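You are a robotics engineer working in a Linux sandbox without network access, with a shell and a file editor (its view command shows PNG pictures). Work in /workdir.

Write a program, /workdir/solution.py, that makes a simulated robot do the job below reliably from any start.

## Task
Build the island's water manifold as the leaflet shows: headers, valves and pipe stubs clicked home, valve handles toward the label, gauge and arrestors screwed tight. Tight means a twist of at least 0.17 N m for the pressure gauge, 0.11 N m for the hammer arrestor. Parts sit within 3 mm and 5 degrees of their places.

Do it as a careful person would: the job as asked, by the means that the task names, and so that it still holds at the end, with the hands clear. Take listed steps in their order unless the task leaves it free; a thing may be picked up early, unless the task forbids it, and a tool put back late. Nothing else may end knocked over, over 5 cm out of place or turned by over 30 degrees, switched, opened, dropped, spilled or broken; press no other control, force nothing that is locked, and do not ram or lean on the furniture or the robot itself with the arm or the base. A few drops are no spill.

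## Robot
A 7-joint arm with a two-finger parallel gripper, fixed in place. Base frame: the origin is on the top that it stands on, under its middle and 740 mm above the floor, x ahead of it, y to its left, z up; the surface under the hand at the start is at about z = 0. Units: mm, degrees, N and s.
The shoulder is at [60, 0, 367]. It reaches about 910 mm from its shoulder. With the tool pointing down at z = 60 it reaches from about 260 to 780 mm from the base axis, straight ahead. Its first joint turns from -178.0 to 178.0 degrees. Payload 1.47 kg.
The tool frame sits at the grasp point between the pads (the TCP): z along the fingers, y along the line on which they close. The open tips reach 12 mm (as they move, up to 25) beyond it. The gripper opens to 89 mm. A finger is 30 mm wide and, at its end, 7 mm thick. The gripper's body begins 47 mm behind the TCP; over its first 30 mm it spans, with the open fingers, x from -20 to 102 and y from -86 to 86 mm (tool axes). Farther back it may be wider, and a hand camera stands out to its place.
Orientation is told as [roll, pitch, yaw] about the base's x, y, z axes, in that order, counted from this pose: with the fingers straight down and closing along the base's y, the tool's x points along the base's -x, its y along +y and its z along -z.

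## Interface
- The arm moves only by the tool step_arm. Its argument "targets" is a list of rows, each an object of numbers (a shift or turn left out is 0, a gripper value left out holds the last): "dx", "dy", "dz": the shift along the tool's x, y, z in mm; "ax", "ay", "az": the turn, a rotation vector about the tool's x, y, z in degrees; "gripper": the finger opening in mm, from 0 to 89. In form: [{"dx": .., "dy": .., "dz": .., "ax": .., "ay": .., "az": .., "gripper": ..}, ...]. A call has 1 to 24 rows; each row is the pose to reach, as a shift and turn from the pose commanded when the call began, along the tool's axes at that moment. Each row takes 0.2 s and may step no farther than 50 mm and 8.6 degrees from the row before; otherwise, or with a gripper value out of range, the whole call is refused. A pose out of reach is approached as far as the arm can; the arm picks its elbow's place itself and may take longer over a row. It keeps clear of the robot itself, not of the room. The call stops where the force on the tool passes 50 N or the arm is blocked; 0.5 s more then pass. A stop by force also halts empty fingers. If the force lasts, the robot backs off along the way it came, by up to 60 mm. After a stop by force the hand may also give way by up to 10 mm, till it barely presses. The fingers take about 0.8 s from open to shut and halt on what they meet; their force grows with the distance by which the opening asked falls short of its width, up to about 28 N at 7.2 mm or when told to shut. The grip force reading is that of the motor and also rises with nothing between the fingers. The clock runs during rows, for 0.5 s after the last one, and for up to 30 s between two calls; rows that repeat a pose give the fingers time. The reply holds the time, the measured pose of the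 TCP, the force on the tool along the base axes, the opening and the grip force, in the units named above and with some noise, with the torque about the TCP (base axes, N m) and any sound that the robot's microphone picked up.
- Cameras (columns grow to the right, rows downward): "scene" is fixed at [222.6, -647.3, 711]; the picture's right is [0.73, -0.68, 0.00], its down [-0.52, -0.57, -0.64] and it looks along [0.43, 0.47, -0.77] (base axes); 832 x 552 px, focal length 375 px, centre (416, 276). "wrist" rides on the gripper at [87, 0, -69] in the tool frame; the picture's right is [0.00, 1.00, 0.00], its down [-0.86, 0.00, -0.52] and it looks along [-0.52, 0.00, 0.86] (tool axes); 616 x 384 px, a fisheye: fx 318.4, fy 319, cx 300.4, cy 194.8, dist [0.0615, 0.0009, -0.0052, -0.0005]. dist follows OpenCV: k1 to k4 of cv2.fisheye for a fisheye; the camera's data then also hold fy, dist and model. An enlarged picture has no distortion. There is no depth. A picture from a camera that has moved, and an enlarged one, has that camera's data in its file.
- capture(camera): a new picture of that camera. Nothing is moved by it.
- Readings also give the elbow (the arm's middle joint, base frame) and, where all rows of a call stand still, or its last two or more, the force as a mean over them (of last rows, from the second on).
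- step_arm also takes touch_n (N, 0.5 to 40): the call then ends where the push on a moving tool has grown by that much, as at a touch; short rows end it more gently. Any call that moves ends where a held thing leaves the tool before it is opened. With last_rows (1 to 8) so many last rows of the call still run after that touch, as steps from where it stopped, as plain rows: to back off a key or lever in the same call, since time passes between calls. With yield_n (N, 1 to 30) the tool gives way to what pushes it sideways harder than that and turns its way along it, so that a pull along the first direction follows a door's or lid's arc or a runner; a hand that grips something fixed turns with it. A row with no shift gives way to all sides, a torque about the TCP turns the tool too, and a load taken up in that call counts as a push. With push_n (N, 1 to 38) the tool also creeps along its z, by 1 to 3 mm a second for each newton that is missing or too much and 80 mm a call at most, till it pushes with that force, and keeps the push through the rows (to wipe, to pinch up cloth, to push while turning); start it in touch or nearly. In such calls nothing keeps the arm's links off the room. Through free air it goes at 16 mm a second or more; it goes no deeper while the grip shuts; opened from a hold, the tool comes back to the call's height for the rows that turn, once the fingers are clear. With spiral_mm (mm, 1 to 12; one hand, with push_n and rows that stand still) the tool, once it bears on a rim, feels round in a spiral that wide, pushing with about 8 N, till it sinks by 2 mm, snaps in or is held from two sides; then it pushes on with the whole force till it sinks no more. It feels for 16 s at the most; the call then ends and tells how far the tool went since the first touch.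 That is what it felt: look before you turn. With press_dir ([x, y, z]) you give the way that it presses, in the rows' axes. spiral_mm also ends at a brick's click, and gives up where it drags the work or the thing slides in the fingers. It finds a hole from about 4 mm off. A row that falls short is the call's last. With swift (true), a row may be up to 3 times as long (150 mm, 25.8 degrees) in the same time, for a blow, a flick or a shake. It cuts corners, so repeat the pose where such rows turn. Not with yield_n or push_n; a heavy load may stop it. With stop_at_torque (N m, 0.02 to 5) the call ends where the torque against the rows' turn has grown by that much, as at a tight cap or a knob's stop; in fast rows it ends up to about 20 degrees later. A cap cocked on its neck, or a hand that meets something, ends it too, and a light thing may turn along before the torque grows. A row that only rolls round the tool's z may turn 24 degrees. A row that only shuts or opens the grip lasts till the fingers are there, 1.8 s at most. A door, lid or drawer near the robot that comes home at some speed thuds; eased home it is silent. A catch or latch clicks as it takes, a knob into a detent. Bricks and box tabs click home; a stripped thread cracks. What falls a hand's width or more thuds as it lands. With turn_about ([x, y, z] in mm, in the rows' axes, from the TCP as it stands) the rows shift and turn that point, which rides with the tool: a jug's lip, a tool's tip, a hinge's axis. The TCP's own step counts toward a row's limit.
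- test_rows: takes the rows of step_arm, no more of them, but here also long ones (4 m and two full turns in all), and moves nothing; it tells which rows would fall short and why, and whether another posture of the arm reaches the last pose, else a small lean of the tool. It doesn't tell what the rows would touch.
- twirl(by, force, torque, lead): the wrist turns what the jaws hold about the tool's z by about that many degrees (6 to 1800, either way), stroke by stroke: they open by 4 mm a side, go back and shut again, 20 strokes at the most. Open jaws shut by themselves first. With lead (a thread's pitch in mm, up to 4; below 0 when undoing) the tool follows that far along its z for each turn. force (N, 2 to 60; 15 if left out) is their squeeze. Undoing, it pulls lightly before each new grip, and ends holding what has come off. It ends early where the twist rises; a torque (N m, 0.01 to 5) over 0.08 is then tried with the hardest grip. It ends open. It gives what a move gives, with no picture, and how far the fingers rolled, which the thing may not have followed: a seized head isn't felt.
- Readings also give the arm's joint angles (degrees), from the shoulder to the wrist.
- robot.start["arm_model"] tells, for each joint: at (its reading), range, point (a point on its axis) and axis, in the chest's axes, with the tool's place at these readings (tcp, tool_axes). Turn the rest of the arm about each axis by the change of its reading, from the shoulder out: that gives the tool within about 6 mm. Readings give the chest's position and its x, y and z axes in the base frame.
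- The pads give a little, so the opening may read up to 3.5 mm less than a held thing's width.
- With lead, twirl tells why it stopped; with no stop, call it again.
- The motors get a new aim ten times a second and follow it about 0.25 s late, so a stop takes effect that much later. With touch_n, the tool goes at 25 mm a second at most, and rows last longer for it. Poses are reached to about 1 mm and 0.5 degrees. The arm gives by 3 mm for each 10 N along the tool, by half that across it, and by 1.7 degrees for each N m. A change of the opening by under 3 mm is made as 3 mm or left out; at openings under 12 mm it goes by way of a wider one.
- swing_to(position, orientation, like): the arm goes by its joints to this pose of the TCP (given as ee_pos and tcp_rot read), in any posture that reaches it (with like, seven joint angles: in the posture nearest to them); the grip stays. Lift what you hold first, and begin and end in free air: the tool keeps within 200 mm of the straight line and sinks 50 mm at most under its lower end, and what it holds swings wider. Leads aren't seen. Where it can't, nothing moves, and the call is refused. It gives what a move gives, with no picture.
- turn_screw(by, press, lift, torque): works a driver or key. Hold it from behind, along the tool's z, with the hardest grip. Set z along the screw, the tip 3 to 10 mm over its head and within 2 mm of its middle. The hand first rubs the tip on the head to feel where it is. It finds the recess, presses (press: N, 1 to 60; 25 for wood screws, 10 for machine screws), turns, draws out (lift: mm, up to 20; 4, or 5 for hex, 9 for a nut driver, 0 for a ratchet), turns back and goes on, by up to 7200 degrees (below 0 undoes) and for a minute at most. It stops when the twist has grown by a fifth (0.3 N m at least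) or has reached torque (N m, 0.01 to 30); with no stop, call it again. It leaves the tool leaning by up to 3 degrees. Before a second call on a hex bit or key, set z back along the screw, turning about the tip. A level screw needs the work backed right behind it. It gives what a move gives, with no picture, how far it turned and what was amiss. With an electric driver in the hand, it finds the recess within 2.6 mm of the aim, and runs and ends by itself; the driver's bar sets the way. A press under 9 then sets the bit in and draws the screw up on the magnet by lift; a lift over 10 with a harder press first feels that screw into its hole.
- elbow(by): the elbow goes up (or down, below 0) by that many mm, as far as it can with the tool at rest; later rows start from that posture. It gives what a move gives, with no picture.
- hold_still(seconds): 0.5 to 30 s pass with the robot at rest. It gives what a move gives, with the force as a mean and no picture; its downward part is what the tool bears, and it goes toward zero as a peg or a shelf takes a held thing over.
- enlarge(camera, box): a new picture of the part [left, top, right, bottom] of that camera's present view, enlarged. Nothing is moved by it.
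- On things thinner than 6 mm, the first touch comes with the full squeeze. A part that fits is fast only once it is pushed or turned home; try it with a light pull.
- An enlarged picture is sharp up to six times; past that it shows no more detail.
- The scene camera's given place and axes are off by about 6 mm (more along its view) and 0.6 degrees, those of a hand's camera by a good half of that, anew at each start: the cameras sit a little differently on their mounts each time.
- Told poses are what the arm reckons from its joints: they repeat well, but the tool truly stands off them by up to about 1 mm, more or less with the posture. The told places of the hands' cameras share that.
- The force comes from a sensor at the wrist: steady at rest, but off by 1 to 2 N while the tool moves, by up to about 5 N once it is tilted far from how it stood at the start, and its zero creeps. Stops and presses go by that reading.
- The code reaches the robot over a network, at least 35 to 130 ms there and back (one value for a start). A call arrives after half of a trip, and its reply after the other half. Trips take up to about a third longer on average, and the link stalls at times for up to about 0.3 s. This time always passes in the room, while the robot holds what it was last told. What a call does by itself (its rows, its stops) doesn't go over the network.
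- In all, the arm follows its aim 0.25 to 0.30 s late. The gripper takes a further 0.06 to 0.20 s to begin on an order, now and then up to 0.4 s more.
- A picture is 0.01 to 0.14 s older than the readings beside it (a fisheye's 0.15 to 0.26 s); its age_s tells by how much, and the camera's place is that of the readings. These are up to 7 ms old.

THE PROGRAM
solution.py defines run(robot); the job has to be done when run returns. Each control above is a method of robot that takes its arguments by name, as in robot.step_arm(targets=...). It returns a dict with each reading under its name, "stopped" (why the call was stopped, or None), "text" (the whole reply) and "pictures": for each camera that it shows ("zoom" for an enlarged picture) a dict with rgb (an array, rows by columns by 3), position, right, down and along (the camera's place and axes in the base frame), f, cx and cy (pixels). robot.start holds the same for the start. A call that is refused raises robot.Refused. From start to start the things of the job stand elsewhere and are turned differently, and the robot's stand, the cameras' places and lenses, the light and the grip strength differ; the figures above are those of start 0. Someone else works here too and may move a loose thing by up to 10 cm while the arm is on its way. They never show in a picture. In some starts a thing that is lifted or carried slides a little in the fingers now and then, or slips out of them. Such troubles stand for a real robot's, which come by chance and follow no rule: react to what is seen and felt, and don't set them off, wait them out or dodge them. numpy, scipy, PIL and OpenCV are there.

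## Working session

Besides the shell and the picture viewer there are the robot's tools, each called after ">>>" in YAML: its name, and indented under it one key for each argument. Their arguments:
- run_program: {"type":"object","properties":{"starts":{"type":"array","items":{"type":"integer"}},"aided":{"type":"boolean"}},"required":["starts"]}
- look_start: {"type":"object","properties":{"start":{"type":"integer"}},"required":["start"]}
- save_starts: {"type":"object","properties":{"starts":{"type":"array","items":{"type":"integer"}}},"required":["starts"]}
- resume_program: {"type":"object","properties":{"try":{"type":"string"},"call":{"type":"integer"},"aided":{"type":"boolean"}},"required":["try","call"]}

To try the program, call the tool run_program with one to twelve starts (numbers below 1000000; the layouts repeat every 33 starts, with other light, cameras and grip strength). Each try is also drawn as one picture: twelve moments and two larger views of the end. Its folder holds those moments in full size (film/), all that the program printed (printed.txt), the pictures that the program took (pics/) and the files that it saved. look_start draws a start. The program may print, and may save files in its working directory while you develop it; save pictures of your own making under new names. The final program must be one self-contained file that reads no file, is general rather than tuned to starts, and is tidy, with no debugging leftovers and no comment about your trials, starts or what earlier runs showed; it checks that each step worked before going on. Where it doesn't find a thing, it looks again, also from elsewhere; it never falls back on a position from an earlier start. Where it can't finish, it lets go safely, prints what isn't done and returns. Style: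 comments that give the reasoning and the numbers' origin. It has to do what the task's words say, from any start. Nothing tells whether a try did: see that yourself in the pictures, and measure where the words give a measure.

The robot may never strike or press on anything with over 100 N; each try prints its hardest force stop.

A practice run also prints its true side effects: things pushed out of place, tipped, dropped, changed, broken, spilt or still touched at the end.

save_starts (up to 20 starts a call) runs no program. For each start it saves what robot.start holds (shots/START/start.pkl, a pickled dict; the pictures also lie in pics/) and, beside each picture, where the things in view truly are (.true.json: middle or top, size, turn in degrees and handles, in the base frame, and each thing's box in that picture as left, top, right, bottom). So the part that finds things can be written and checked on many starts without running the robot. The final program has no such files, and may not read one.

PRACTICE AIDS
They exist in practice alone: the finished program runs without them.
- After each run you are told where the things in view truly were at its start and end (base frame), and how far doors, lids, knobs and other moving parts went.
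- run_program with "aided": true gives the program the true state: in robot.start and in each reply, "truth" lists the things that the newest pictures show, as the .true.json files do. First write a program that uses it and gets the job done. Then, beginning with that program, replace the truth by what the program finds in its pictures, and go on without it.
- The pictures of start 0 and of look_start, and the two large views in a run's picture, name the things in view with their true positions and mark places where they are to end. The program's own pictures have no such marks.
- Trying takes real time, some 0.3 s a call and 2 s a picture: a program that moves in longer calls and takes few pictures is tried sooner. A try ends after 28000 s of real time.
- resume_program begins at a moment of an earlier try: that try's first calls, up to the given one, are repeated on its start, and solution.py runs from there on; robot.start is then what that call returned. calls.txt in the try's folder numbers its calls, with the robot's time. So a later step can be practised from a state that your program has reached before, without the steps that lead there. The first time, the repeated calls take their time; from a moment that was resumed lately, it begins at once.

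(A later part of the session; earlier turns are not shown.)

```bash
cd /workdir && ls && wc -l src/*.py && ls RESUME 2>/dev/null
```

```text
dev
pics
runs
shots
solution.py
src
start0
    37 src/05_debug.py
   141 src/10_geometry.py
   176 src/20_models.py
   295 src/30_vision.py
   335 src/35_search.py
   115 src/40_kinematics.py
    91 src/45_grasps.py
   330 src/50_planning.py
   191 src/60_arm.py
   346 src/70_bench.py
   407 src/80_job.py
  2464 total
```

```bash
cd /workdir && cat src/80_job.py
```

```text
# ---------------------------------------------------------------------------------------------
# The job
# ---------------------------------------------------------------------------------------------

# How far each part goes into its seat, and how much of that way is free of force (measured).
FITS = {"header": (21, 8), "gauge": (8, 8), "arrestor": (8, 8), "valve": (20, 6), "stub": (20, 16)}
# The twist that counts as tight, and the one aimed at: just short of the thread's end (N m).
TWISTS = {"gauge": (0.17, 0.29), "arrestor": (0.11, 0.19)}
THREAD = 4  # a screwed part sinks by this much
# Push fits take up to about 35 N; a part slides in the grip from some 24 N on; the robot stops at 50 N.
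GRIP_PUSH, FIRM_PUSH = 24, 41
# A chamfer takes a part in from about 1.4 mm off, so tries at these offsets cover 3.3 mm all round.
PECKS = [np.zeros(3)] + [2.3 * heading(bearing) for bearing in (0, 120, 240, 60, 180, 300)]


class Seat:
    """A place for a part, at an offset in the frame of the thing or the seat that carries it."""

    def __init__(self, kind, base, offset):
        self.kind, self.base, self.offset = kind, base, offset
        self.part, self.done, self.setbacks = None, False, 0

    @property
    def bearer(self):
        return self.base.part if isinstance(self.base, Seat) else self.base

    @property
    def pose(self):
        return self.bearer.pose @ self.offset

    @property
    def goals(self):
        """(cost, pose) pairs. A valve swivels when home, so its handle can be turned afterwards."""
        if self.kind.name == "header":
            return [(0, self.pose)]
        return [((2 + abs(spin) / 120) * (spin != 0 and self.kind.name == "valve"), self.pose @ turn(Z, spin))
                for spin in range(-160, 181, 20)]


def leaflet_steps(board):
    """The leaflet's steps 2 to 5, each as queues of seats; the queues of a step may take turns.

    The gauge comes before the arrestor next to it, which would be in the way of the turning
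    fingers, and each row is filled away from its arrestor, so that the hand has the open side.
    The near row's stubs come first: its valves can only be reached across the far row.
    """
    headers = {colour: Seat(HEADERS[colour], board, pose((HEADER_MIDDLE[colour], y, CLIP_FLOOR + TUBE_HEIGHT)))
               for colour, y in ROW.items()}

    def on(colour, kind, x, height):
        return Seat(kind, headers[colour], pose((x - HEADER_MIDDLE[colour], 0, height)) @ turn(Z, -90))

    def in_port(colour, kind, x):
        return on(colour, kind, x, PORT_TOP - FITS[kind.name][0] - kind.corners[:, 2].min())

    valves = {colour: [on(colour, VALVES[colour], x, SPIGOT_TOP + 10) for x in SPIGOTS[colour]] for colour in ROW}
    return [[[seat] for seat in headers.values()],
            [[in_port("blue", GAUGE, PORTS["blue"][0]), in_port("blue", ARRESTOR, PORTS["blue"][1])],
             [in_port("red", ARRESTOR, PORTS["red"][0])]],
            list(valves.values()),
            [[Seat(STUBS[colour], valve, pose(Z * 50)) for colour in ROW for valve in valves[colour]]]]


class Job(Bench):
    """The building of the manifold."""

    # ----- getting a part to its seat -----

    def loose(self, kind):
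        return [thing for thing in self.things if thing.kind is kind and not thing.built]

    def easiest(self, seats):
        """The (seat, part) that can be joined most easily; one that needs a layover if none can at once."""
        pairs = [(seat, thing) for seat in seats for thing in self.loose(seat.kind)]
        if not pairs:
            raise Setback(f"no {seats[0].kind} can be found")
        best = (np.inf, min(pairs, key=lambda pair: pair[1].mishaps))
        for seat, thing in pairs:
            plan = self.space(thing).transfer(thing, seat.goals)
            cost = plan[0] + 2 * thing.mishaps if plan else np.inf
            best = min(best, (cost, (seat, thing)), key=lambda entry: entry[0])
            if cost < 1.5:
                break
        return best[1]

    def fetch(self, seat, thing):
        """Takes the part, and is True if it can go to its seat. Else it eases the next try."""
        view = self.inspect(thing)
        space = self.space(thing)
        direct = space.transfer(thing, seat.goals)
        note("plan", thing.kind, thing.place, direct and direct[0], "t", _N[0])  #DBG
        if not direct or direct[0] > 5.5:
            plan, places = space.layover(thing, seat.goals) or (None, None)
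            note("  layover", plan and (round(plan[0], 1), plan[3][:3, 3]))  #DBG
            if plan and (not direct or plan[0] + 3 < direct[0]):
                thing.mishaps += plan[0] > DEAD_END
                self.pick(thing, plan[1], plan[2], view)
                self.set_down(places)
                return False
        if direct:
            self.pick(thing, direct[1], direct[2], view)
            return True
        self.make_room(thing)
        return False

    def make_room(self, thing):
        """Moves away a loose part that keeps the hand from this one."""
        fixed = [other for other in self.others(thing) if other.built or other.kind.name not in FITS]
        space, options = Space(fixed), []
        for grasp in grasps(thing):
            stance = space.stance(thing.pose @ grasp.pose, grasp.width)
            if stance and leaves_room(thing, stance):
                hand = carry(stance.tool, np.vstack(hand_points(stance.opening)))
                blockers = [other for other in self.others(thing) if other not in fixed
                            and min(other.gap(hand + stance.way * out).min() for out in (0, 30, 60)) < 6]
                options += [(len(blockers) + (grasp.cost + stance.cost) / 4, blockers)] if blockers else []
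        for _, blockers in sorted(options, key=lambda entry: entry[0])[:3]:
            for blocker in blockers:
                self.move_aside(blocker)
                return
        raise Setback(f"the hand can't get at the {thing.kind}")

    def move_aside(self, thing):
        view = self.inspect(thing)
        plan, places = self.space(thing).layover(thing, []) or (None, None)
        if not plan:
            raise Setback(f"the {thing.kind} is in the way and can't be moved")
        self.pick(thing, plan[1], plan[2], view)
        self.set_down(places)

    def feel_in(self, kind, T, unloaded):
        """Lowers the held part toward the tool pose T; on a rim, tries round about. True once it is in.

        It lifts between tries: dragged over a valve's rim, a stub would turn that valve.
        """
        arm = self.arm
        depth, free = FITS[kind.name]
        for aside in PECKS:
            arm.settle(shifted(T, aside + Z * (depth + 3)))
            arm.move(shifted(T, aside + Z * (depth - free)), 1.2, touch_n=5)
            first = arm.tool  #DBG
            arm.bear_down(unloaded, 13, T[2, 3] + depth - free + 1.5)
            note("  insert", kind, "of", depth, aside[:2], "F", arm.force - unloaded, (first - T)[:3, 3], off(T, arm.tool), "tilt", angle_between(T[:3, 2], -Z))  #DBG
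            self.still_held()
            if arm.tool[2, 3] - T[2, 3] < depth - 4.2:
                return True
            arm.ease_off(unloaded)
            arm.shift(Z * 4, 4)
        return False

    def insert(self, seat):
        """Puts the held part into its seat, pushes it in as far as the grip allows, and lets go."""
        arm, thing = self.arm, self.held
        depth = FITS[thing.kind.name][0]
        for _ in range(2):
            # From this high, the camera sees the part's end clear of the seat.
            goal, stance, T = self.bring(seat.goals, depth + 35, seat.bearer)
            arm.settle(shifted(T, Z * (depth + 8)))
            arm.rest()
            unloaded, snaps = arm.force, arm.snaps
            if self.feel_in(thing.kind, T, unloaded):
                break
        else:
            raise Setback(f"the {thing.kind} does not find its way in")
        arm.bear_down(unloaded, 8 if thing.kind.name in TWISTS else GRIP_PUSH, T[2, 3] - 5)
        note("  pushed", off(T, arm.tool), arm.force - unloaded, arm.snaps - snaps)  #DBG
        if arm.snaps == snaps and arm.force[2] - unloaded[2] < 2.5:
            raise Setback(f"the {thing.kind} has gone past its seat")
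        arm.ease_off(unloaded)
        self.let_go(stance)
        # It is in its seat, at whatever turn about its axis it was brought.
        thing.pose, thing.built, thing.clicked = goal, True, arm.snaps > snaps
        seat.part = thing

    # ----- making it fast -----

    def press(self, thing):
        """Presses a part home with the fingertips, which can't slip as a grip does. True at a click."""
        arm, kind = self.arm, thing.kind
        # A header is pressed on the spigot that stands between its two clips. A valve snaps only
        # when it stands straight, so the fingers are spread to bear on its rim on all sides.
        along = SPIGOTS[kind.colour][0] - HEADER_MIDDLE[kind.colour] if kind.name == "header" else 0
        opening, slope = (13, 2) if kind.name == "valve" else (0, 6)
        stance = self.space(thing).pressing(carry(thing.pose, (along, 0, kind.corners[:, 2].max())), opening,
                                            [(tilt, tilt / slope) for tilt in (0, 8, 16, 24)], thing.mishaps)
        if not stance:
            raise Setback(f"no room to press the {kind} home")
        self.travel(stance.joints)
        arm.grip(opening)
        arm.settle(shifted(stance.tool, Z * (FITS[kind.name][0] + 6)))
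        arm.rest()
        unloaded, snaps, lowest = arm.force, arm.snaps, stance.tool[2, 3] - 3
        arm.move(shifted(stance.tool, -Z * 4), 1.5, touch_n=4)
        proud = arm.tool[2, 3] - stance.tool[2, 3]
        note("  touch", off(stance.tool, arm.tool), arm.force - unloaded, "tilt", angle_between(stance.tool[:3, 2], -Z), "w", arm.width)  #DBG
        if arm.snaps == snaps:
            arm.bear_down(unloaded, FIRM_PUSH, lowest)
        for radius in (1.5, 3):
            if arm.snaps == snaps and proud > 2 and arm.tool[2, 3] > lowest and not arm.stopped:
                arm.rock(radius)
                note("  rocked", radius, off(stance.tool, arm.tool), arm.force - unloaded)  #DBG
        note("  pressed", off(stance.tool, arm.tool), arm.force - unloaded, arm.snaps - snaps)  #DBG
        arm.ease_off(unloaded)
        arm.move(stance.above, 10)
        return arm.snaps > snaps

    def tighten(self, thing):
        """Screws a part in by strokes till the wrist feels the twist that is aimed at."""
        arm = self.arm
        needed, aim = TWISTS[thing.kind.name]
        width, holds = HOLDS[thing.kind.name]
        plan = self.space(thing).stroke(frame(thing.place, Z, X) @ slanted(0, holds[0][1], 0, width, 1), width)
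        if not plan:
            raise Setback(f"no room to turn the {thing.kind}")
        T, joints, span = plan
        self.travel(joints)
        arm.grip(width + 10)
        arm.settle(shifted(T, Z * 24))
        arm.settle(T)
        note("  turning", thing.kind, span, arm.joints.round())  #DBG
        total, held_back, careful = 0, 0, 0
        # The thread takes three turns; twice that many mean that it has not caught.
        while total < 2200:
            arm.rest()
            unloaded, zero = arm.force, arm.torque[2]
            arm.grip(0)
            if abs(arm.width - width) > 4:
                arm.grip(width + 10)
                raise Setback(f"the {thing.kind} is not between the fingers")
            start, turned, twist = arm.tool, 0, 0
            while turned < span - 4 and twist < aim:
                before = turned
                if careful:
                    arm.roll(3, 3.1)
                else:
                    arm.roll(span - turned, 12, 1.2 * (turned == 0), stop_at_torque=0.9 * needed + 0.02)
                turned = (rotation_vector(inverse(start) @ arm.tool)[2] + 30) % 360 - 30
                twist = arm.torque[2] - zero
                # A stop by torque comes late and backs off, so the end is felt for in small steps.
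                careful = 8 if arm.stopped or twist > 0.6 * needed else max(0, careful - 1)
                held_back += twist > 1.3 * needed
                note("  stroke", round(total + turned), twist, "F", arm.force - unloaded, "z", arm.tool[2, 3] - T[2, 3])  #DBG
                if "blocked" in str(arm.stopped) or held_back > 12 or turned < before - 30:
                    break
            total += max(turned, 20)
            if twist >= aim or held_back > 12:
                arm.roll(-1.7 * twist, 3)  # the arm is wound up by 1.7 degrees per N m
                arm.grip(width + 10)
                arm.shift(Z * 45, 8, touch_n=12)
                thing.pose = shifted(thing.pose, -Z * THREAD)
                return
            # A tool that turns off the part's axis is pushed aside, by 6.7 N for each mm.
            swing = (turn(-Z, turned) - np.eye(4))[:2, :2]
            if turned > 50:
                offset = np.linalg.solve(swing, (arm.force - unloaded)[:2] / 6.7)
                T = shifted(T, np.r_[np.clip(-0.6 * offset, -1, 1), 0])
            arm.grip(width + 10)
            arm.roll(-turned, 23)
            arm.move(T)
        arm.shift(Z * 45, 8, touch_n=12)
        raise Setback(f"the {thing.kind} turns without getting tight")

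    def measure(self, thing):
        """Looks at a built-in part from close by. Returns its pose as seen, or None if it isn't there."""
        kind, T = thing.kind, thing.pose
        others = neighbours(self.others(thing), kind, T)
        views = []
        for side in (0, 120, 240):
            bearing = azimuth(T[:3, 0]) + side + (90 if kind.name == "header" else 20)
            views.append(self.go_and_look(thing.place, 150 + kind.radius / 2, kind.radius + 15, bearing=bearing))
            fitted, met = refit_built(views, kind, T, others)
            note("  measure", kind, len(views), met, off(T, fitted))  #DBG
            record("measure", self.arm, views, kind, T, others, fitted, met)  #DBG
            # One view leaves the depth open; it will do where it shows all as expected.
            expected = np.linalg.norm((fitted - T)[:3, 3]) < 3.5 and kind.name != "header"
            if met > CONFIRMED and (expected or len(views) > 1):
                return fitted
        return None

    def swivel(self, thing, wanted):
        """Turns a valve on its spigot by this angle, or by as much of it as the hand has room for."""
        arm, space, width = self.arm, self.space(thing), HOLDS["valve"][0]
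        for angle in np.clip(wanted, [-100, -50, -20], [100, 50, 20]):
            stance = space.swivel(thing, angle)
            if stance:
                break
        else:
            raise Setback(f"no room to turn a {thing.kind}")
        self.travel(stance.joints)
        arm.grip(stance.opening)
        arm.settle(shifted(stance.tool, stance.way * 30))
        arm.settle(stance.tool)
        arm.grip(0)
        note("  swivel", angle, "tilt", angle_between(stance.tool[:3, 2], -Z), "w", arm.width, arm.force)  #DBG
        start = arm.tool
        if abs(arm.width - width) < 4:
            spins = np.linspace(0, angle, int(abs(angle) / 6) + 2)[1:]
            arm.step([inverse(arm.aim) @ turn(Z, spin, thing.place) @ arm.aim for spin in spins])
        thing.pose = thing.pose @ turn(Z, rotation_vector(arm.tool @ inverse(start))[2])
        arm.grip(stance.opening)
        arm.shift(stance.way * LIFT, 8, touch_n=12)

    def aim_handle(self, seat, seen):
        """Turns a valve, which has just been seen, till its handle points to the label."""
        thing = seat.part
        for _ in range(7):
            if seen is None:
                break
            spin = (azimuth(seen[:3, 0]) - azimuth(seat.pose[:3, 0]) + 180) % 360 - 180
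            thing.pose = seat.pose @ turn(Z, spin)
            note("  spin", spin)  #DBG
            # Half of the 5 degrees that are allowed is left for the error of the pictures.
            if abs(spin) < 2.5:
                return
            self.swivel(thing, -spin)
            seen = self.measure(thing)
        raise Setback(f"the handle of a {thing.kind} does not come round to the label")

    def make_fast(self, seat):
        """Checks that the part is in its seat, and clicks it home or screws it tight."""
        thing, name = seat.part, seat.kind.name
        if name not in TWISTS and not thing.clicked:
            thing.clicked, thing.presses = self.press(thing), thing.presses + 1
        seen = self.measure(thing)
        shift = None if seen is None else (seen - thing.pose)[:3, 3]
        if seen is None or np.linalg.norm(shift[:2]) > 4.5 or (abs(shift[2]) > 6 and name in TWISTS):
            if thing.clicked:
                raise Setback(f"the {thing.kind} has clicked, but does not show in its seat")
            seat.part, thing.built = None, False
            if seen is None:
                self.forget(thing)
            else:
                thing.pose = seen
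            raise Setback(f"the {thing.kind} has not stayed in its seat")
        if name in TWISTS:
            self.tighten(thing)
        elif not thing.clicked:
            if thing.presses % 2 == 0:
                # It has to come out again; a valve or a stub to be tried with its other end.
                seat.part, thing.built = None, False
                thing.pose = seen @ END_OVER_END if thing.kind.two_ended else seen
            raise Setback(f"the {thing.kind} does not click home")
        elif name == "header":
            # The clips fix all but its place along them.
            thing.pose = seat.pose @ pose(X * carry(inverse(seat.pose), seen[:3, 3])[0])
        elif name == "valve":
            self.aim_handle(seat, seen)
        else:
            self.aim_handle(seat.base, self.measure(seat.bearer))  # the stub may have turned its valve
        seat.done = True

    # ----- the whole -----

    def advance(self, seats):
        """Does the next thing toward filling one of these seats."""
        seat = next((seat for seat in seats if seat.part), None)
        thing = None
        try:
            if seat is None:
                seat = seats[0]
                self.restock(KINDS if self.traces else [seat.kind for seat in seats if not self.loose(seat.kind)])
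                seat, thing = self.easiest(seats)
                # A part that lies loose in or across the seat has to go first.
                room = Thing(seat.kind, seat.pose)
                thing = next((other for other in self.things if not other.built and other.kind.name in FITS
                              and room.gap(other.points).min() < 10), thing)
                if not (self.fetch(seat, thing) if thing.kind is seat.kind else self.move_aside(thing)):
                    seat.setbacks += 0.5
                    return
                self.insert(seat)
            self.make_fast(seat)
            note("DONE", seat.kind, "t", _N[0], "cpu", time.process_time())  #DBG
        except (Setback, self.arm.robot.Refused) as setback:
            note("SETBACK", seat.kind, setback, "t", _N[0])  #DBG
            seat.setbacks += 1
            seat.trouble = setback
            if thing or seat.part:
                (thing or seat.part).mishaps += 1
            self.recover()

    def build(self, steps):
        for queues in steps:
            while True:
                waiting = [[seat for seat in queue if not seat.done and seat.setbacks < 8
                            and (not isinstance(seat.base, Seat) or seat.base.done)] for queue in queues]
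                seats = [queue[0] for queue in waiting if queue]
                if not seats:
                    break
                pickle.dump(self.snapshot(steps), open(f"state_{_N[0]:.1f}.pkl", "wb"))  #DBG
                self.advance(seats)

    def snapshot(self, steps):  #DBG
        seats = [s for qs in steps for q in qs for s in q]  #DBG
        return dict(cams={c.name: (c.mount, c.grey) for c in (self.arm.wrist, self.arm.scene)}, traces=self.traces, things=[(KINDS.index(t.kind), t.pose, t.built, t.clicked) for t in self.things],  #DBG
                    seats=[(s.part and self.things.index(s.part), s.done) for s in seats])  #DBG


@guarded  #DBG
def run(robot):
    job = Job(robot)
    job.survey()
    steps = leaflet_steps(job.things[0])
    job.build(steps)
    job.recover()
    left = [seat for queues in steps for queue in queues for seat in queue if not seat.done]
    print("not done:", [str(seat.kind) for seat in left])
```

```bash
cd /workdir && cat src/60_arm.py src/70_bench.py
```

```text
# ---------------------------------------------------------------------------------------------
# Driving the arm
# ---------------------------------------------------------------------------------------------

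class Setback(Exception):
    """A step has not worked; the hand is to get clear, and the step is to be tried afresh."""


class Camera:
    """A camera, with what has been learnt of its true seat on its carrier and of its colour cast."""

    def __init__(self, robot, name, carrier):
        self.robot, self.name = robot, name
        self.mount, self.grey = np.eye(4), np.ones(3)
        self.lens = self.view(robot.start["pictures"][name], carrier, [])

    def view(self, picture, carrier, hiders):
        return View(picture, carrier, self.mount, self.grey, hiders)

    def look(self, carrier, hiders, point=None, radius=None):
        """The whole picture, or an enlarged one of what lies within the radius of a point."""
        if point is None:
            return self.view(self.robot.capture(camera=self.name)["pictures"][self.name], carrier, hiders)
        # The camera rides on its carrier, so the first picture's lens serves for any pose.
        lens, point = self.lens, carry(self.lens.carrier @ inverse(self.mount) @ inverse(carrier), point)
        half = np.clip(lens.focal[0] * np.arctan(radius / np.linalg.norm(point - lens.eye)), 40, lens.size[1] / 2)
        middle = np.clip(lens.pixels(point), half, lens.size - half)
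        reply = self.robot.enlarge(camera=self.name, box=np.r_[middle - half, middle + half].astype(int).tolist())
        _N[2] = reply.get("truth")  #DBG
        return self.view(reply["pictures"]["zoom"], carrier, hiders)


class Arm:
    """The robot's controls in terms of poses, with the latest readings."""

    def __init__(self, robot):
        self.robot, self.snaps = robot, 0
        self.read(robot.start)
        self.aim = self.tool  # the pose last commanded, from which rows count
        self.wrist = Camera(robot, "wrist", self.tool)
        self.scene = Camera(robot, "scene", pose(robot.start["pictures"]["scene"]["position"]))

    def read(self, reply):
        turned = Rotation.from_euler("xyz", reply["tcp_rot"], degrees=True).as_matrix()
        self.tool = pose(reply["ee_pos"], turned) @ FINGERS_DOWN
        self.joints = np.array(reply["joint angles"], float)
        self.force = np.array(reply.get("mean force") or reply["force"], float)
        self.torque, self.width = np.array(reply["torque"], float), reply["width"]
        self.stopped = reply.get("stopped")
        self.snaps += "snap" in str(reply.get("heard"))

    def call(self, control, aim, **arguments):
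        reply = getattr(self.robot, control)(**arguments)
        self.read(reply)
        trace(self, control, arguments, reply, aim)  #DBG
        # Each landing is off by some 0.4 mm of its own. Farther off, the reading is the better guide.
        self.aim = aim if self.miss(aim) < 1.3 and not self.stopped else self.tool

    def miss(self, T):
        """How far the tool is from T, in mm; a degree counts as 2 mm."""
        way = inverse(self.tool) @ T
        return max(np.linalg.norm(way[:3, 3]), 2 * np.linalg.norm(rotation_vector(way)))

    def rest(self):
        self.call("hold_still", self.aim, seconds=0.5)

    def grip(self, width):
        self.call("step_arm", self.aim, targets=[{"gripper": float(np.clip(width, 0, 89))}])

    def step(self, ways, **options):
        """Runs rows, each given as a pose in the frame of the commanded one."""
        rows = [dict(zip(("dx", "dy", "dz", "ax", "ay", "az"), np.r_[way[:3, 3], rotation_vector(way)].tolist()))
                for way in ways]
        self.call("step_arm", self.aim @ ways[-1], targets=rows, **options)

    def move(self, T, step=30, **options):
        """Goes straight to T in rows of this length; ends early where the robot stops the call."""
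        while True:
            way, before = inverse(self.aim) @ T, self.tool
            count = int(max(np.linalg.norm(way[:3, 3]) / step, np.linalg.norm(rotation_vector(way)) / 6)) + 1
            self.step([blend(np.eye(4), way, (i + 1) / count) for i in range(min(count, 24))], **options)
            if count <= 24 or self.stopped or self.miss(before) < 2:
                return

    def shift(self, by, step=30, **options):
        self.move(shifted(self.aim, by), step, **options)

    def settle(self, T):
        """Goes to a pose in free air near things, feeling its way."""
        for _ in range(3):
            self.move(T, 5, touch_n=6)
            if self.miss(T) < 1.3:
                return
        if self.miss(T) > 3:
            raise Setback("the hand was held up on its way")

    def roll(self, angle, step, sink=0.0, **options):
        """Turns the tool about its own axis, in rows of this many degrees."""
        count = int(abs(angle) / step) + 1
        self.step([pose(Z * sink * (i + 1) / count) @ turn(Z, angle * (i + 1) / count) for i in range(count)], **options)

    @property
    def down(self):
        return (self.aim[:3, :3].T @ -Z).tolist()

    def load(self, change, bend):
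        """Changes the force on a tool that is in touch, and offsets the bending by this much push.

        The arm gives by 0.3 mm/N along the tool and half that across it. A push down also bends
        it away from the shoulder, by a measured 0.12 mm/N.
        """
        axes, outward = self.tool[:3, :3], unit((self.tool[:3, 3] - SHOULDER) * (1, 1, 0))
        self.shift(-axes @ ((0.15, 0.15, 0.3) * (axes.T @ change)) - 0.12 * bend * outward, 1.5)

    def bear_down(self, unloaded, limit, lowest):
        """Pushes straight down ever harder, till a snap, this force or this height of the tool.

        The tool gives way to what pushes it aside, so it follows a chamfer into its hole.
        """
        snaps, held, bent = self.snaps, 0, 0
        for _ in range(18):
            push = self.force - unloaded
            note("  push", push, "over lowest", self.tool[2, 3] - lowest, self.tool[:2, 3], to="fits.txt")  #DBG
            held += push[2] > limit - 4
            if self.snaps > snaps or held > 2 or self.tool[2, 3] < lowest:
                break
            more = min(8, limit - push[2])
            expected = push[2] + more * (push[2] > 2)
            self.load(np.r_[-0.8 * push[:2], more], expected - bent)
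            bent = expected
            if self.stopped:
                break

    def rock(self, radius):
        """Takes a tool that bears down once round a small circle, as one wiggles a tight fitting."""
        circle = [radius * min(1, k / 2, (22 - k) / 2) * heading(20 * k) for k in range(1, 23)]
        self.step([pose(self.aim[:3, :3].T @ shift) for shift in circle])

    def ease_off(self, unloaded):
        for _ in range(2):
            if np.linalg.norm(self.force - unloaded) > 5:
                self.load(unloaded - self.force, unloaded[2] - self.force[2])

    def raise_elbow(self):
        """Rows let the elbow drift aside; with it up, the arm is in the postures that are planned with."""
        if abs(self.joints[2]) > 60:
            self.call("elbow", self.aim, by=300)

    def hop(self, joints, halvings=3):
        """With a load, swing_to refuses a path that tilts the tool much; half of it tilts less."""
        T = forward(joints)[0, 0]
        angles = Rotation.from_matrix((T @ FINGERS_DOWN)[:3, :3]).as_euler("xyz", degrees=True)
        try:
            self.call("swing_to", T, position=T[:3, 3].tolist(), orientation=angles.tolist(), like=joints.tolist())
        except self.robot.Refused as refusal:
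            note("   refused", self.joints, joints, str(refusal)[:20])  #DBG
            if halvings and np.abs(joints - self.joints).max() > 8 and allowed((self.joints + joints)[None] / 2)[0]:
                self.hop((self.joints + joints) / 2, halvings - 1)
                self.hop(joints, halvings - 1)
            else:
                self.move(T)
        if self.miss(T) > 25:
            raise Setback("the arm did not get where it was sent")

    def follow(self, route, holding):
        """Goes through these postures in hops that are short enough to keep to the planned path."""
        width = self.width
        for end in route:
            start = self.joints
            count = int(np.abs(end - start).max() / (35 if holding else 50)) + 1
            for joints in np.linspace(start, end, count + 1)[1:]:
                if np.abs(joints - self.joints).max() > 1.5 and joints[1] > -34:
                    self.hop(joints)
                if holding and self.width < width - 6:
                    raise Setback("the part slipped out of the fingers")

    def look(self, point=None, radius=None):
        """A view from the wrist."""
        self.rest()  # the fisheye's picture is up to 0.26 s old
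        hiders = [(finger_shapes(round(self.width)) + HAND_BODY[:1], self.tool), (STAND, np.eye(4))]
        view = self.wrist.look(self.tool, hiders, point, radius); view.state = ("wrist", self.tool, round(self.width), self.joints); return view  #DBG
        return self.wrist.look(self.tool, hiders, point, radius)

    def look_from_afar(self, point, radius):
        """A view from the fixed camera, in which the arm may be in the way."""
        _, forearm, wrist = forward(self.joints)[:, 0]
        hiders = [(finger_shapes(round(self.width)) + HAND_BODY, self.tool), (FOREARM_SHAPE, forearm),
                  (WRIST_SHAPE, wrist), (STAND, np.eye(4))]
        view = self.scene.look(self.scene.lens.carrier, hiders, point, radius); view.state = ("scene", self.tool, round(self.width), self.joints); return view  #DBG
        return self.scene.look(self.scene.lens.carrier, hiders, point, radius)

# ---------------------------------------------------------------------------------------------
# Keeping track of the things on the bench, and moving them
# ---------------------------------------------------------------------------------------------

CONFIRMED = 0.5  # the share of its outline that has to show where a thing is thought to be
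OVER_ALL = 300  # the leaflet, the tallest thing, is 265 mm high
# Six looks from 520 mm cover the bench; in the board's frame.
SURVEY = [(-400, -110), (-400, 230), (0, 230), (400, 230), (400, -110), (0, 0)]


class Bench:
    """What is known of the bench, and the handling of its parts."""

    def __init__(self, robot):
        self.arm = Arm(robot)
        self.things = []
        self.held, self.hold = None, None  # the part in the fingers, and its pose in the tool's frame
        self.traces = []  # the places at which things were lost from sight
        self.phantoms = []  # and those things
        self.scene_usable = True

    @property
    def board(self):
        return self.things[0].pose

    def others(self, thing):
        return [other for other in self.things if other is not thing]

    def space(self, without=None):
        """The obstacles. Till the leaflet has been found, the arm stays above its height."""
        seen = any(thing.kind is LEAFLET for thing in self.things)
        return Space(self.others(without or self.held), 0 if seen else OVER_ALL)

    def missing(self, kind):
        return kind.count - sum(thing.kind is kind for thing in self.things)

    def travel(self, joints):
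        load = carry(self.hold, self.held.kind.points[::4]) if self.held else np.zeros((0, 3))
        route = self.space().route(self.arm.joints, joints, self.arm.width, load)
        if route is None:
            raise Setback("no clear way for the arm")
        self.arm.follow(route, self.held is not None)

    def go_and_look(self, point, distance, radius=None, **wishes):
        """A view of a point from above; of all round it, unless a radius is given."""
        if self.arm.width < 85:
            self.arm.grip(89)
        space = self.space()
        for further in (0, 70, 150):
            joints = space.lookout(point, distance + further, self.arm.joints, **wishes)
            if joints is not None:
                self.travel(joints)
                return self.arm.look(point, radius) if radius else self.arm.look()
        raise Setback("no place to look from")

    # ----- finding things -----

    def survey(self):
        """Finds the board, calibrates the camera on it, and finds all the rest."""
        arm, views = self.arm, []
        arm.shift(Z * max(0, OVER_ALL + 60 - arm.tool[2, 3]))
        arm.raise_elbow()
        for bearing in (0, -35, 35):
            views.append(self.go_and_look(heading(bearing) * 340, 520, roll=bearing - 90))
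            views = self.balanced(arm.wrist, views)
            self.things = locate(views, BOARD, [], 1)
            if self.things:
                break
        else:
            raise Setback("the board is nowhere to be seen")
        # With the hand this high, the fixed camera has a free view of the board.
        afar = [arm.look_from_afar(carry(self.board, X * x), radius) for x, radius in ((0, 380), (-100, 150), (100, 150))]
        views = self.balanced(arm.wrist, views + list(self.views_of_bench(SURVEY[:-1])))
        self.adjust_wrist_camera(views)
        for view in views:
            view.strike_out(self.things)
        self.add_missing(views)
        # Only close views from several sides tell the camera's place from its turn.
        along = azimuth(self.board[:3, 0])
        close = [self.go_and_look(self.board[:3, 3], 260, 200, bearing=along + side, roll=along + roll)
                 for side, roll in ((0, 90), (90, 0), (180, 270), (90, 180))]
        self.adjust_wrist_camera(views + close)
        self.review(views + close, self.things)
        self.adjust_scene_camera(self.balanced(arm.scene, afar))
        self.restock(KINDS)
        note("board", self.board[:3, 3], azimuth(self.board[:3, 0]), "grey", (arm.wrist.grey * 100).round(), (arm.scene.grey * 100).round())  #DBG
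        pickle.dump([(KINDS.index(t.kind), t.pose) for t in self.things], open("things.pkl", "wb"))  #DBG

    def views_of_bench(self, places):
        places = [carry(self.board, (*place, -BOARD_TOP)) for place in places]
        if np.linalg.norm(places[-1] - self.arm.tool[:3, 3]) < np.linalg.norm(places[0] - self.arm.tool[:3, 3]):
            places.reverse()
        for place in places:
            with contextlib.suppress(Setback):  # the other looks overlap this one
                yield self.go_and_look(place, 520, roll=azimuth(place - SHOULDER) - 90)

    @staticmethod
    def balanced(camera, views):
        """The same views with the colour cast that they show taken out."""
        camera.grey = bench_grey([view.picture["rgb"] for view in views[:1 if camera.name == "scene" else None]])
        out = [camera.view(view.picture, view.carrier, view.hiders) for view in views]  #DBG
        for a, b in zip(out, views): a.state = b.state  #DBG
        return out  #DBG
        return [camera.view(view.picture, view.carrier, view.hiders) for view in views]

    def adjust_wrist_camera(self, views):
        """Its seat is off by some 3.5 mm and 0.35 degrees; the bench is level and near z = 0."""
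        board = self.things[0]
        level = frame((*board.place[:2], BOARD_TOP), Z, board.pose[:3, 0])
        board.pose, self.arm.wrist.mount, met = calibrate(
            views, level, [thing.body for thing in self.others(board)], (3.5, 0.35), (10, 10, 0.3, 3))
        note("calibrated", met, self.arm.wrist.mount[:3, 3], rotation_vector(self.arm.wrist.mount) * 10, board.place)  #DBG
        board.built = True
        if met < CONFIRMED:
            raise Setback("the board does not show clearly")

    def adjust_scene_camera(self, views):
        """Its seat is off by some 6 mm and 0.6 degrees; the board's place is known by now."""
        others = [thing.body for thing in self.things[1:]]
        _, self.arm.scene.mount, met = calibrate(views, self.board, others, (8, 0.6), [0.01] * 4)
        note("scene", met, self.arm.scene.mount[:3, 3], rotation_vector(self.arm.scene.mount) * 10)  #DBG
        record("scene", self.arm, views, BOARD, self.board, others, self.board, met)  #DBG
        self.scene_usable = met > CONFIRMED

    def add_missing(self, views, least=LIKELY):
        for kind in KINDS:
            if self.missing(kind):
                found = locate(views, kind, self.things, self.missing(kind), least, self.phantoms)
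                note("found", kind, len(found), "of", self.missing(kind), *[t.place.round() for t in found])  #DBG
                self.things += found

    def level(self, thing):
        """The height of what lies under a loose thing: the board or the bench."""
        return BOARD_TOP if (np.abs(carry(inverse(self.board), thing.place)[:2]) < (180, 108)).all() else 0

    def confirm(self, views, thing):
        """Refines a loose thing's pose. False if it should show in the views but doesn't, None if hidden."""
        others = neighbours(self.others(thing), thing.kind, thing.pose)
        shares = [in_view(view, thing, others) for view in views]
        ranked = sorted(zip(shares, views), key=lambda entry: np.linalg.norm(entry[1].eye - thing.place) / (entry[0] + 0.01))
        useful = [view for share, view in ranked if share > 0.35][:3]
        if not useful:
            return None
        T, met = refit(useful, thing, others, self.level(thing))
        note("  confirm", thing.kind, thing.place, met, max(shares), off(thing.pose, T), to="fits.txt")  #DBG
        record("confirm", self.arm, useful, thing.kind, thing.pose, others, T, met)  #DBG
        # The gauge's dark case hardly shows on a dark bench. Where a thing is gone, 0.2 shows at most.
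        if met >= (0.35 if thing.kind is GAUGE else CONFIRMED):
            thing.pose = T
            return True
        return False if max(shares) > 0.6 else None

    def forget(self, thing):
        note("lost sight of", thing.kind, thing.place)  #DBG
        self.things.remove(thing)
        self.phantoms.append(thing)
        self.traces.append(thing.place * (1, 1, 0))

    def review(self, views, things):
        """Brings these things up to date, and forgets those that are no longer where they were."""
        for thing in [thing for thing in things if not thing.built]:
            if self.confirm(views, thing) is False and thing.kind is not LEAFLET:
                self.forget(thing)

    def restock(self, kinds):
        """Looks for things of these kinds that are missing: where they were lost, then all over."""
        def looks():
            while self.traces:
                place = self.traces.pop()
                yield self.go_and_look(place, 380)
                yield self.go_and_look(place, 300, bearing=azimuth(place - SHOULDER) + 100)
            yield from self.views_of_bench(SURVEY)

        views, more = [], looks()
        while any(self.missing(kind) for kind in kinds):
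            view = next(more, None)
            if view is None:
                # What is left may lie in shadow: take a poorer match, to be checked from close by.
                self.add_missing(views, 0.9)
                break
            self.review([view], [thing for thing in self.things if np.linalg.norm(thing.place - view.eye) < 560])
            view.strike_out(self.things)
            views.append(view)
            self.add_missing(views[-2:])
        self.traces.clear()

    def inspect(self, thing):
        """Looks over a part and its surroundings. Returns the view."""
        view = self.go_and_look(thing.place, 180 + thing.kind.radius)
        self.review([view], [other for other in self.things
                             if np.linalg.norm(other.place - thing.place) < 140 + other.kind.radius + thing.kind.radius])
        if self.traces:
            raise Setback("something is no longer where it was")
        return view

    # ----- taking and setting down -----

    def pick(self, thing, grasp, stance, overview):
        """Takes a part and lifts it clear."""
        arm, planned = self.arm, thing.pose
        self.travel(stance.joints)
        arm.grip(max(stance.opening, 50))  # the camera looks through between the fingers
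        view = arm.look(thing.place, thing.kind.radius + 25)
        if self.confirm([view], thing) is False:
            self.forget(thing)
            raise Setback(f"the {thing.kind} is no longer where it was")
        alone = thing.pose
        if np.linalg.norm(alone[:3, 3] - planned[:3, 3]) < 3:
            self.confirm([view, overview], thing)
        note("  pick", thing.kind, thing.place, "alone", off(planned, alone), "both", off(planned, thing.pose))  #DBG
        # The plan moves with the part over the bench, but keeps its height and its slant.
        lengthwise = 2 if abs(planned[2, 2]) < 0.9 else 0
        yaw = 0 if thing.kind.round and lengthwise == 0 else (
            azimuth(thing.pose[:3, lengthwise]) - azimuth(planned[:3, lengthwise]) + 180) % 360 - 180
        shift = (thing.place - planned[:3, 3]) * (1, 1, 0)
        if np.linalg.norm(shift) > 5 or abs(yaw) > 6:
            raise Setback(f"the {thing.kind} has shifted")
        thing.pose = pose(shift) @ turn(Z, yaw, planned[:3, 3]) @ planned
        T = thing.pose @ grasp.pose
        exit_shifts = self.space(thing).way_out(thing, T, grasp.width)
        if exit_shifts is None:
            raise Setback(f"the {thing.kind} is stuck under the robot's plate")
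        arm.grip(stance.opening)
        arm.settle(shifted(T, stance.way * 32))
        arm.move(T, 2.5, touch_n=5)
        if arm.miss(T) > 3:
            raise Setback(f"the fingers met something on their way to the {thing.kind}")
        aim = carry(inverse(arm.tool), T[:3, 3])
        arm.grip(0)
        note("  gripped", arm.width, "of", grasp.width, "aim", aim, "F", arm.force, "tilt", angle_between(T[:3, 2], -Z), "open", stance.opening)  #DBG
        if not grasp.width - 4 < arm.width < grasp.width + 2:
            arm.grip(stance.opening)
            raise Setback(f"the fingers did not close on the {thing.kind}")
        # Closing has drawn the part into the middle between the fingers.
        self.held, self.hold = thing, pose(aim * (1, 0, 1)) @ inverse(grasp.pose)
        for shift in exit_shifts:
            arm.move(shifted(T, shift), 4, touch_n=15)
        arm.move(shifted(T, sum(exit_shifts[-1:]) + Z * 30), 5, touch_n=20)
        if arm.stopped and arm.width > 9:
            arm.move(T, 3, touch_n=5)
            self.let_go(stance)
            raise Setback(f"the {thing.kind} does not come free")
        self.still_held()
        arm.move(shifted(T, sum(exit_shifts[-1:]) * (1 - Z) + stance.way * LIFT), 20)

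    def still_held(self):
        if self.arm.width < 9:
            raise Setback("the part slipped out of the fingers")

    def sight(self, base, point):
        """How far a fixed thing lies off its supposed place near this point, as the hand now sees it.

        The arm's reckoning is off by up to 1 mm, and differently in each posture.
        """
        self.held.pose = self.arm.tool @ self.hold
        view = self.arm.look(point, np.clip(0.6 * base.kind.radius, 45, 200))
        others = neighbours(self.others(base), base.kind, base.pose)
        fitted, met = fit([view], base.kind.solids, base.pose, [(X, None, 1.2), (Y, None, 1.2), (Z, None, 0.3)], 4, others)
        note("  sight", base.kind, met, off(base.pose, fitted))  #DBG
        record("sight", self.arm, [view], base.kind, base.pose, others, fitted, met)  #DBG
        return (fitted - base.pose)[:3, 3] * (met > CONFIRMED)

    def check_hold(self, drift):
        """Measures how the part sits in the fingers, in which it may have slid or tipped."""
        self.still_held()
        arm, kind = self.arm, self.held.kind
        middle = carry(arm.tool, self.hold[:3, 3])
        views = [arm.look(middle, min(kind.radius + 12, 110))]
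        _N[1] = _N[2]  #DBG
        if self.scene_usable:
            views.append(arm.look_from_afar(middle, kind.radius + 20))
            views[1].pose = shifted(views[1].pose, drift)  # it was calibrated on the board
        _N[2] = (_N[1] or []) + (_N[2] or []); _N[3] = drift  #DBG
        T = arm.tool @ self.hold
        others = neighbours(self.others(self.held), kind, T)
        fitted = refit_held(views, kind, T, arm.width, others)
        record("hold", arm, views, kind, T, others, fitted, 0)  #DBG
        if fitted is None:
            raise Setback(f"the {kind} can't be made out in the fingers")
        self.hold = inverse(arm.tool) @ fitted

    def bring(self, goals, height, base):
        """Carries the held part to this height over the best goal, which lies on the base, if any.

        Returns that goal, the stance, and the pose of the tool that takes the part there.
        """
        width, drift = self.arm.width, np.zeros(3)
        for looked in (False, True):
            self.still_held()
            put = self.space().put(Grasp(inverse(self.hold), round(width), 0), goals, self.arm.joints)
            if put is None:
                raise Setback(f"the {self.held.kind} can't be put there as it is held")
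            _, goal, stance = put
            if self.arm.miss(stance.above) > 60 + LIFT * looked:
                self.travel(stance.joints)
                looked = False
            if not looked:
                self.arm.settle(shifted(stance.tool, Z * height))
                if base:
                    drift = self.sight(base, goal[:3, 3] - Z * (30 + 20 * (base.kind.name == "valve")))
                self.check_hold(drift)
            # The goal stays unless the part has slid so far that another is better.
            goals = [(cost - 2 * (T is goal), T) for cost, T in goals]
        return goal, stance, shifted(goal, drift) @ inverse(self.hold)

    def let_go(self, stance):
        """Opens the fingers and draws the hand back."""
        self.held.pose = self.arm.tool @ self.hold
        self.held = None
        self.arm.grip(stance.opening)
        self.arm.shift(stance.way * 20, 4, touch_n=12)
        self.arm.shift(stance.way * (LIFT - 20), 15, touch_n=12)

    def set_down(self, goals):
        """Sets the held part down on the bench, gently, at one of these goals."""
        thing = self.held
        goal, stance, T = self.bring(goals, 35, None)
        self.arm.settle(shifted(T, Z * 20))
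        self.arm.move(shifted(T, -Z * 1.5), 2, touch_n=4)
        note("  set down", thing.kind, goal[:3, 3], "short by", self.arm.tool[2, 3] - T[2, 3], self.arm.force)  #DBG
        self.let_go(stance)
        thing.pose = at_rest(thing.kind, thing.pose, 0)

    def recover(self):
        """After a setback: frees the hand of what it holds, and gets it clear."""
        arm = self.arm
        if self.held and arm.width < 9:
            self.held.pose = arm.tool @ self.hold
            self.forget(self.held)
            self.held = None
        if self.held:
            try:
                arm.shift(Z * 40, 5, touch_n=15)
                space = self.space()
                self.set_down([(0, T) for spot in space.free_spots(arm.tool[:3, 3]) for T in space.perches(self.held.kind, spot)])
            except Setback as setback:
                note("  recover:", setback)  #DBG
                if arm.width > 9:
                    arm.shift(-Z * arm.tool[2, 3], 3, touch_n=4)
                    arm.grip(arm.width + 10)
                self.held.pose = arm.tool @ self.hold
                self.forget(self.held)
                self.held = None
        if arm.tool[2, 3] < 200:
            arm.shift(unit(Z - arm.tool[:3, 1] * arm.tool[2, 1]) * min(LIFT, 200 - arm.tool[2, 3]), 6, touch_n=15)
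```

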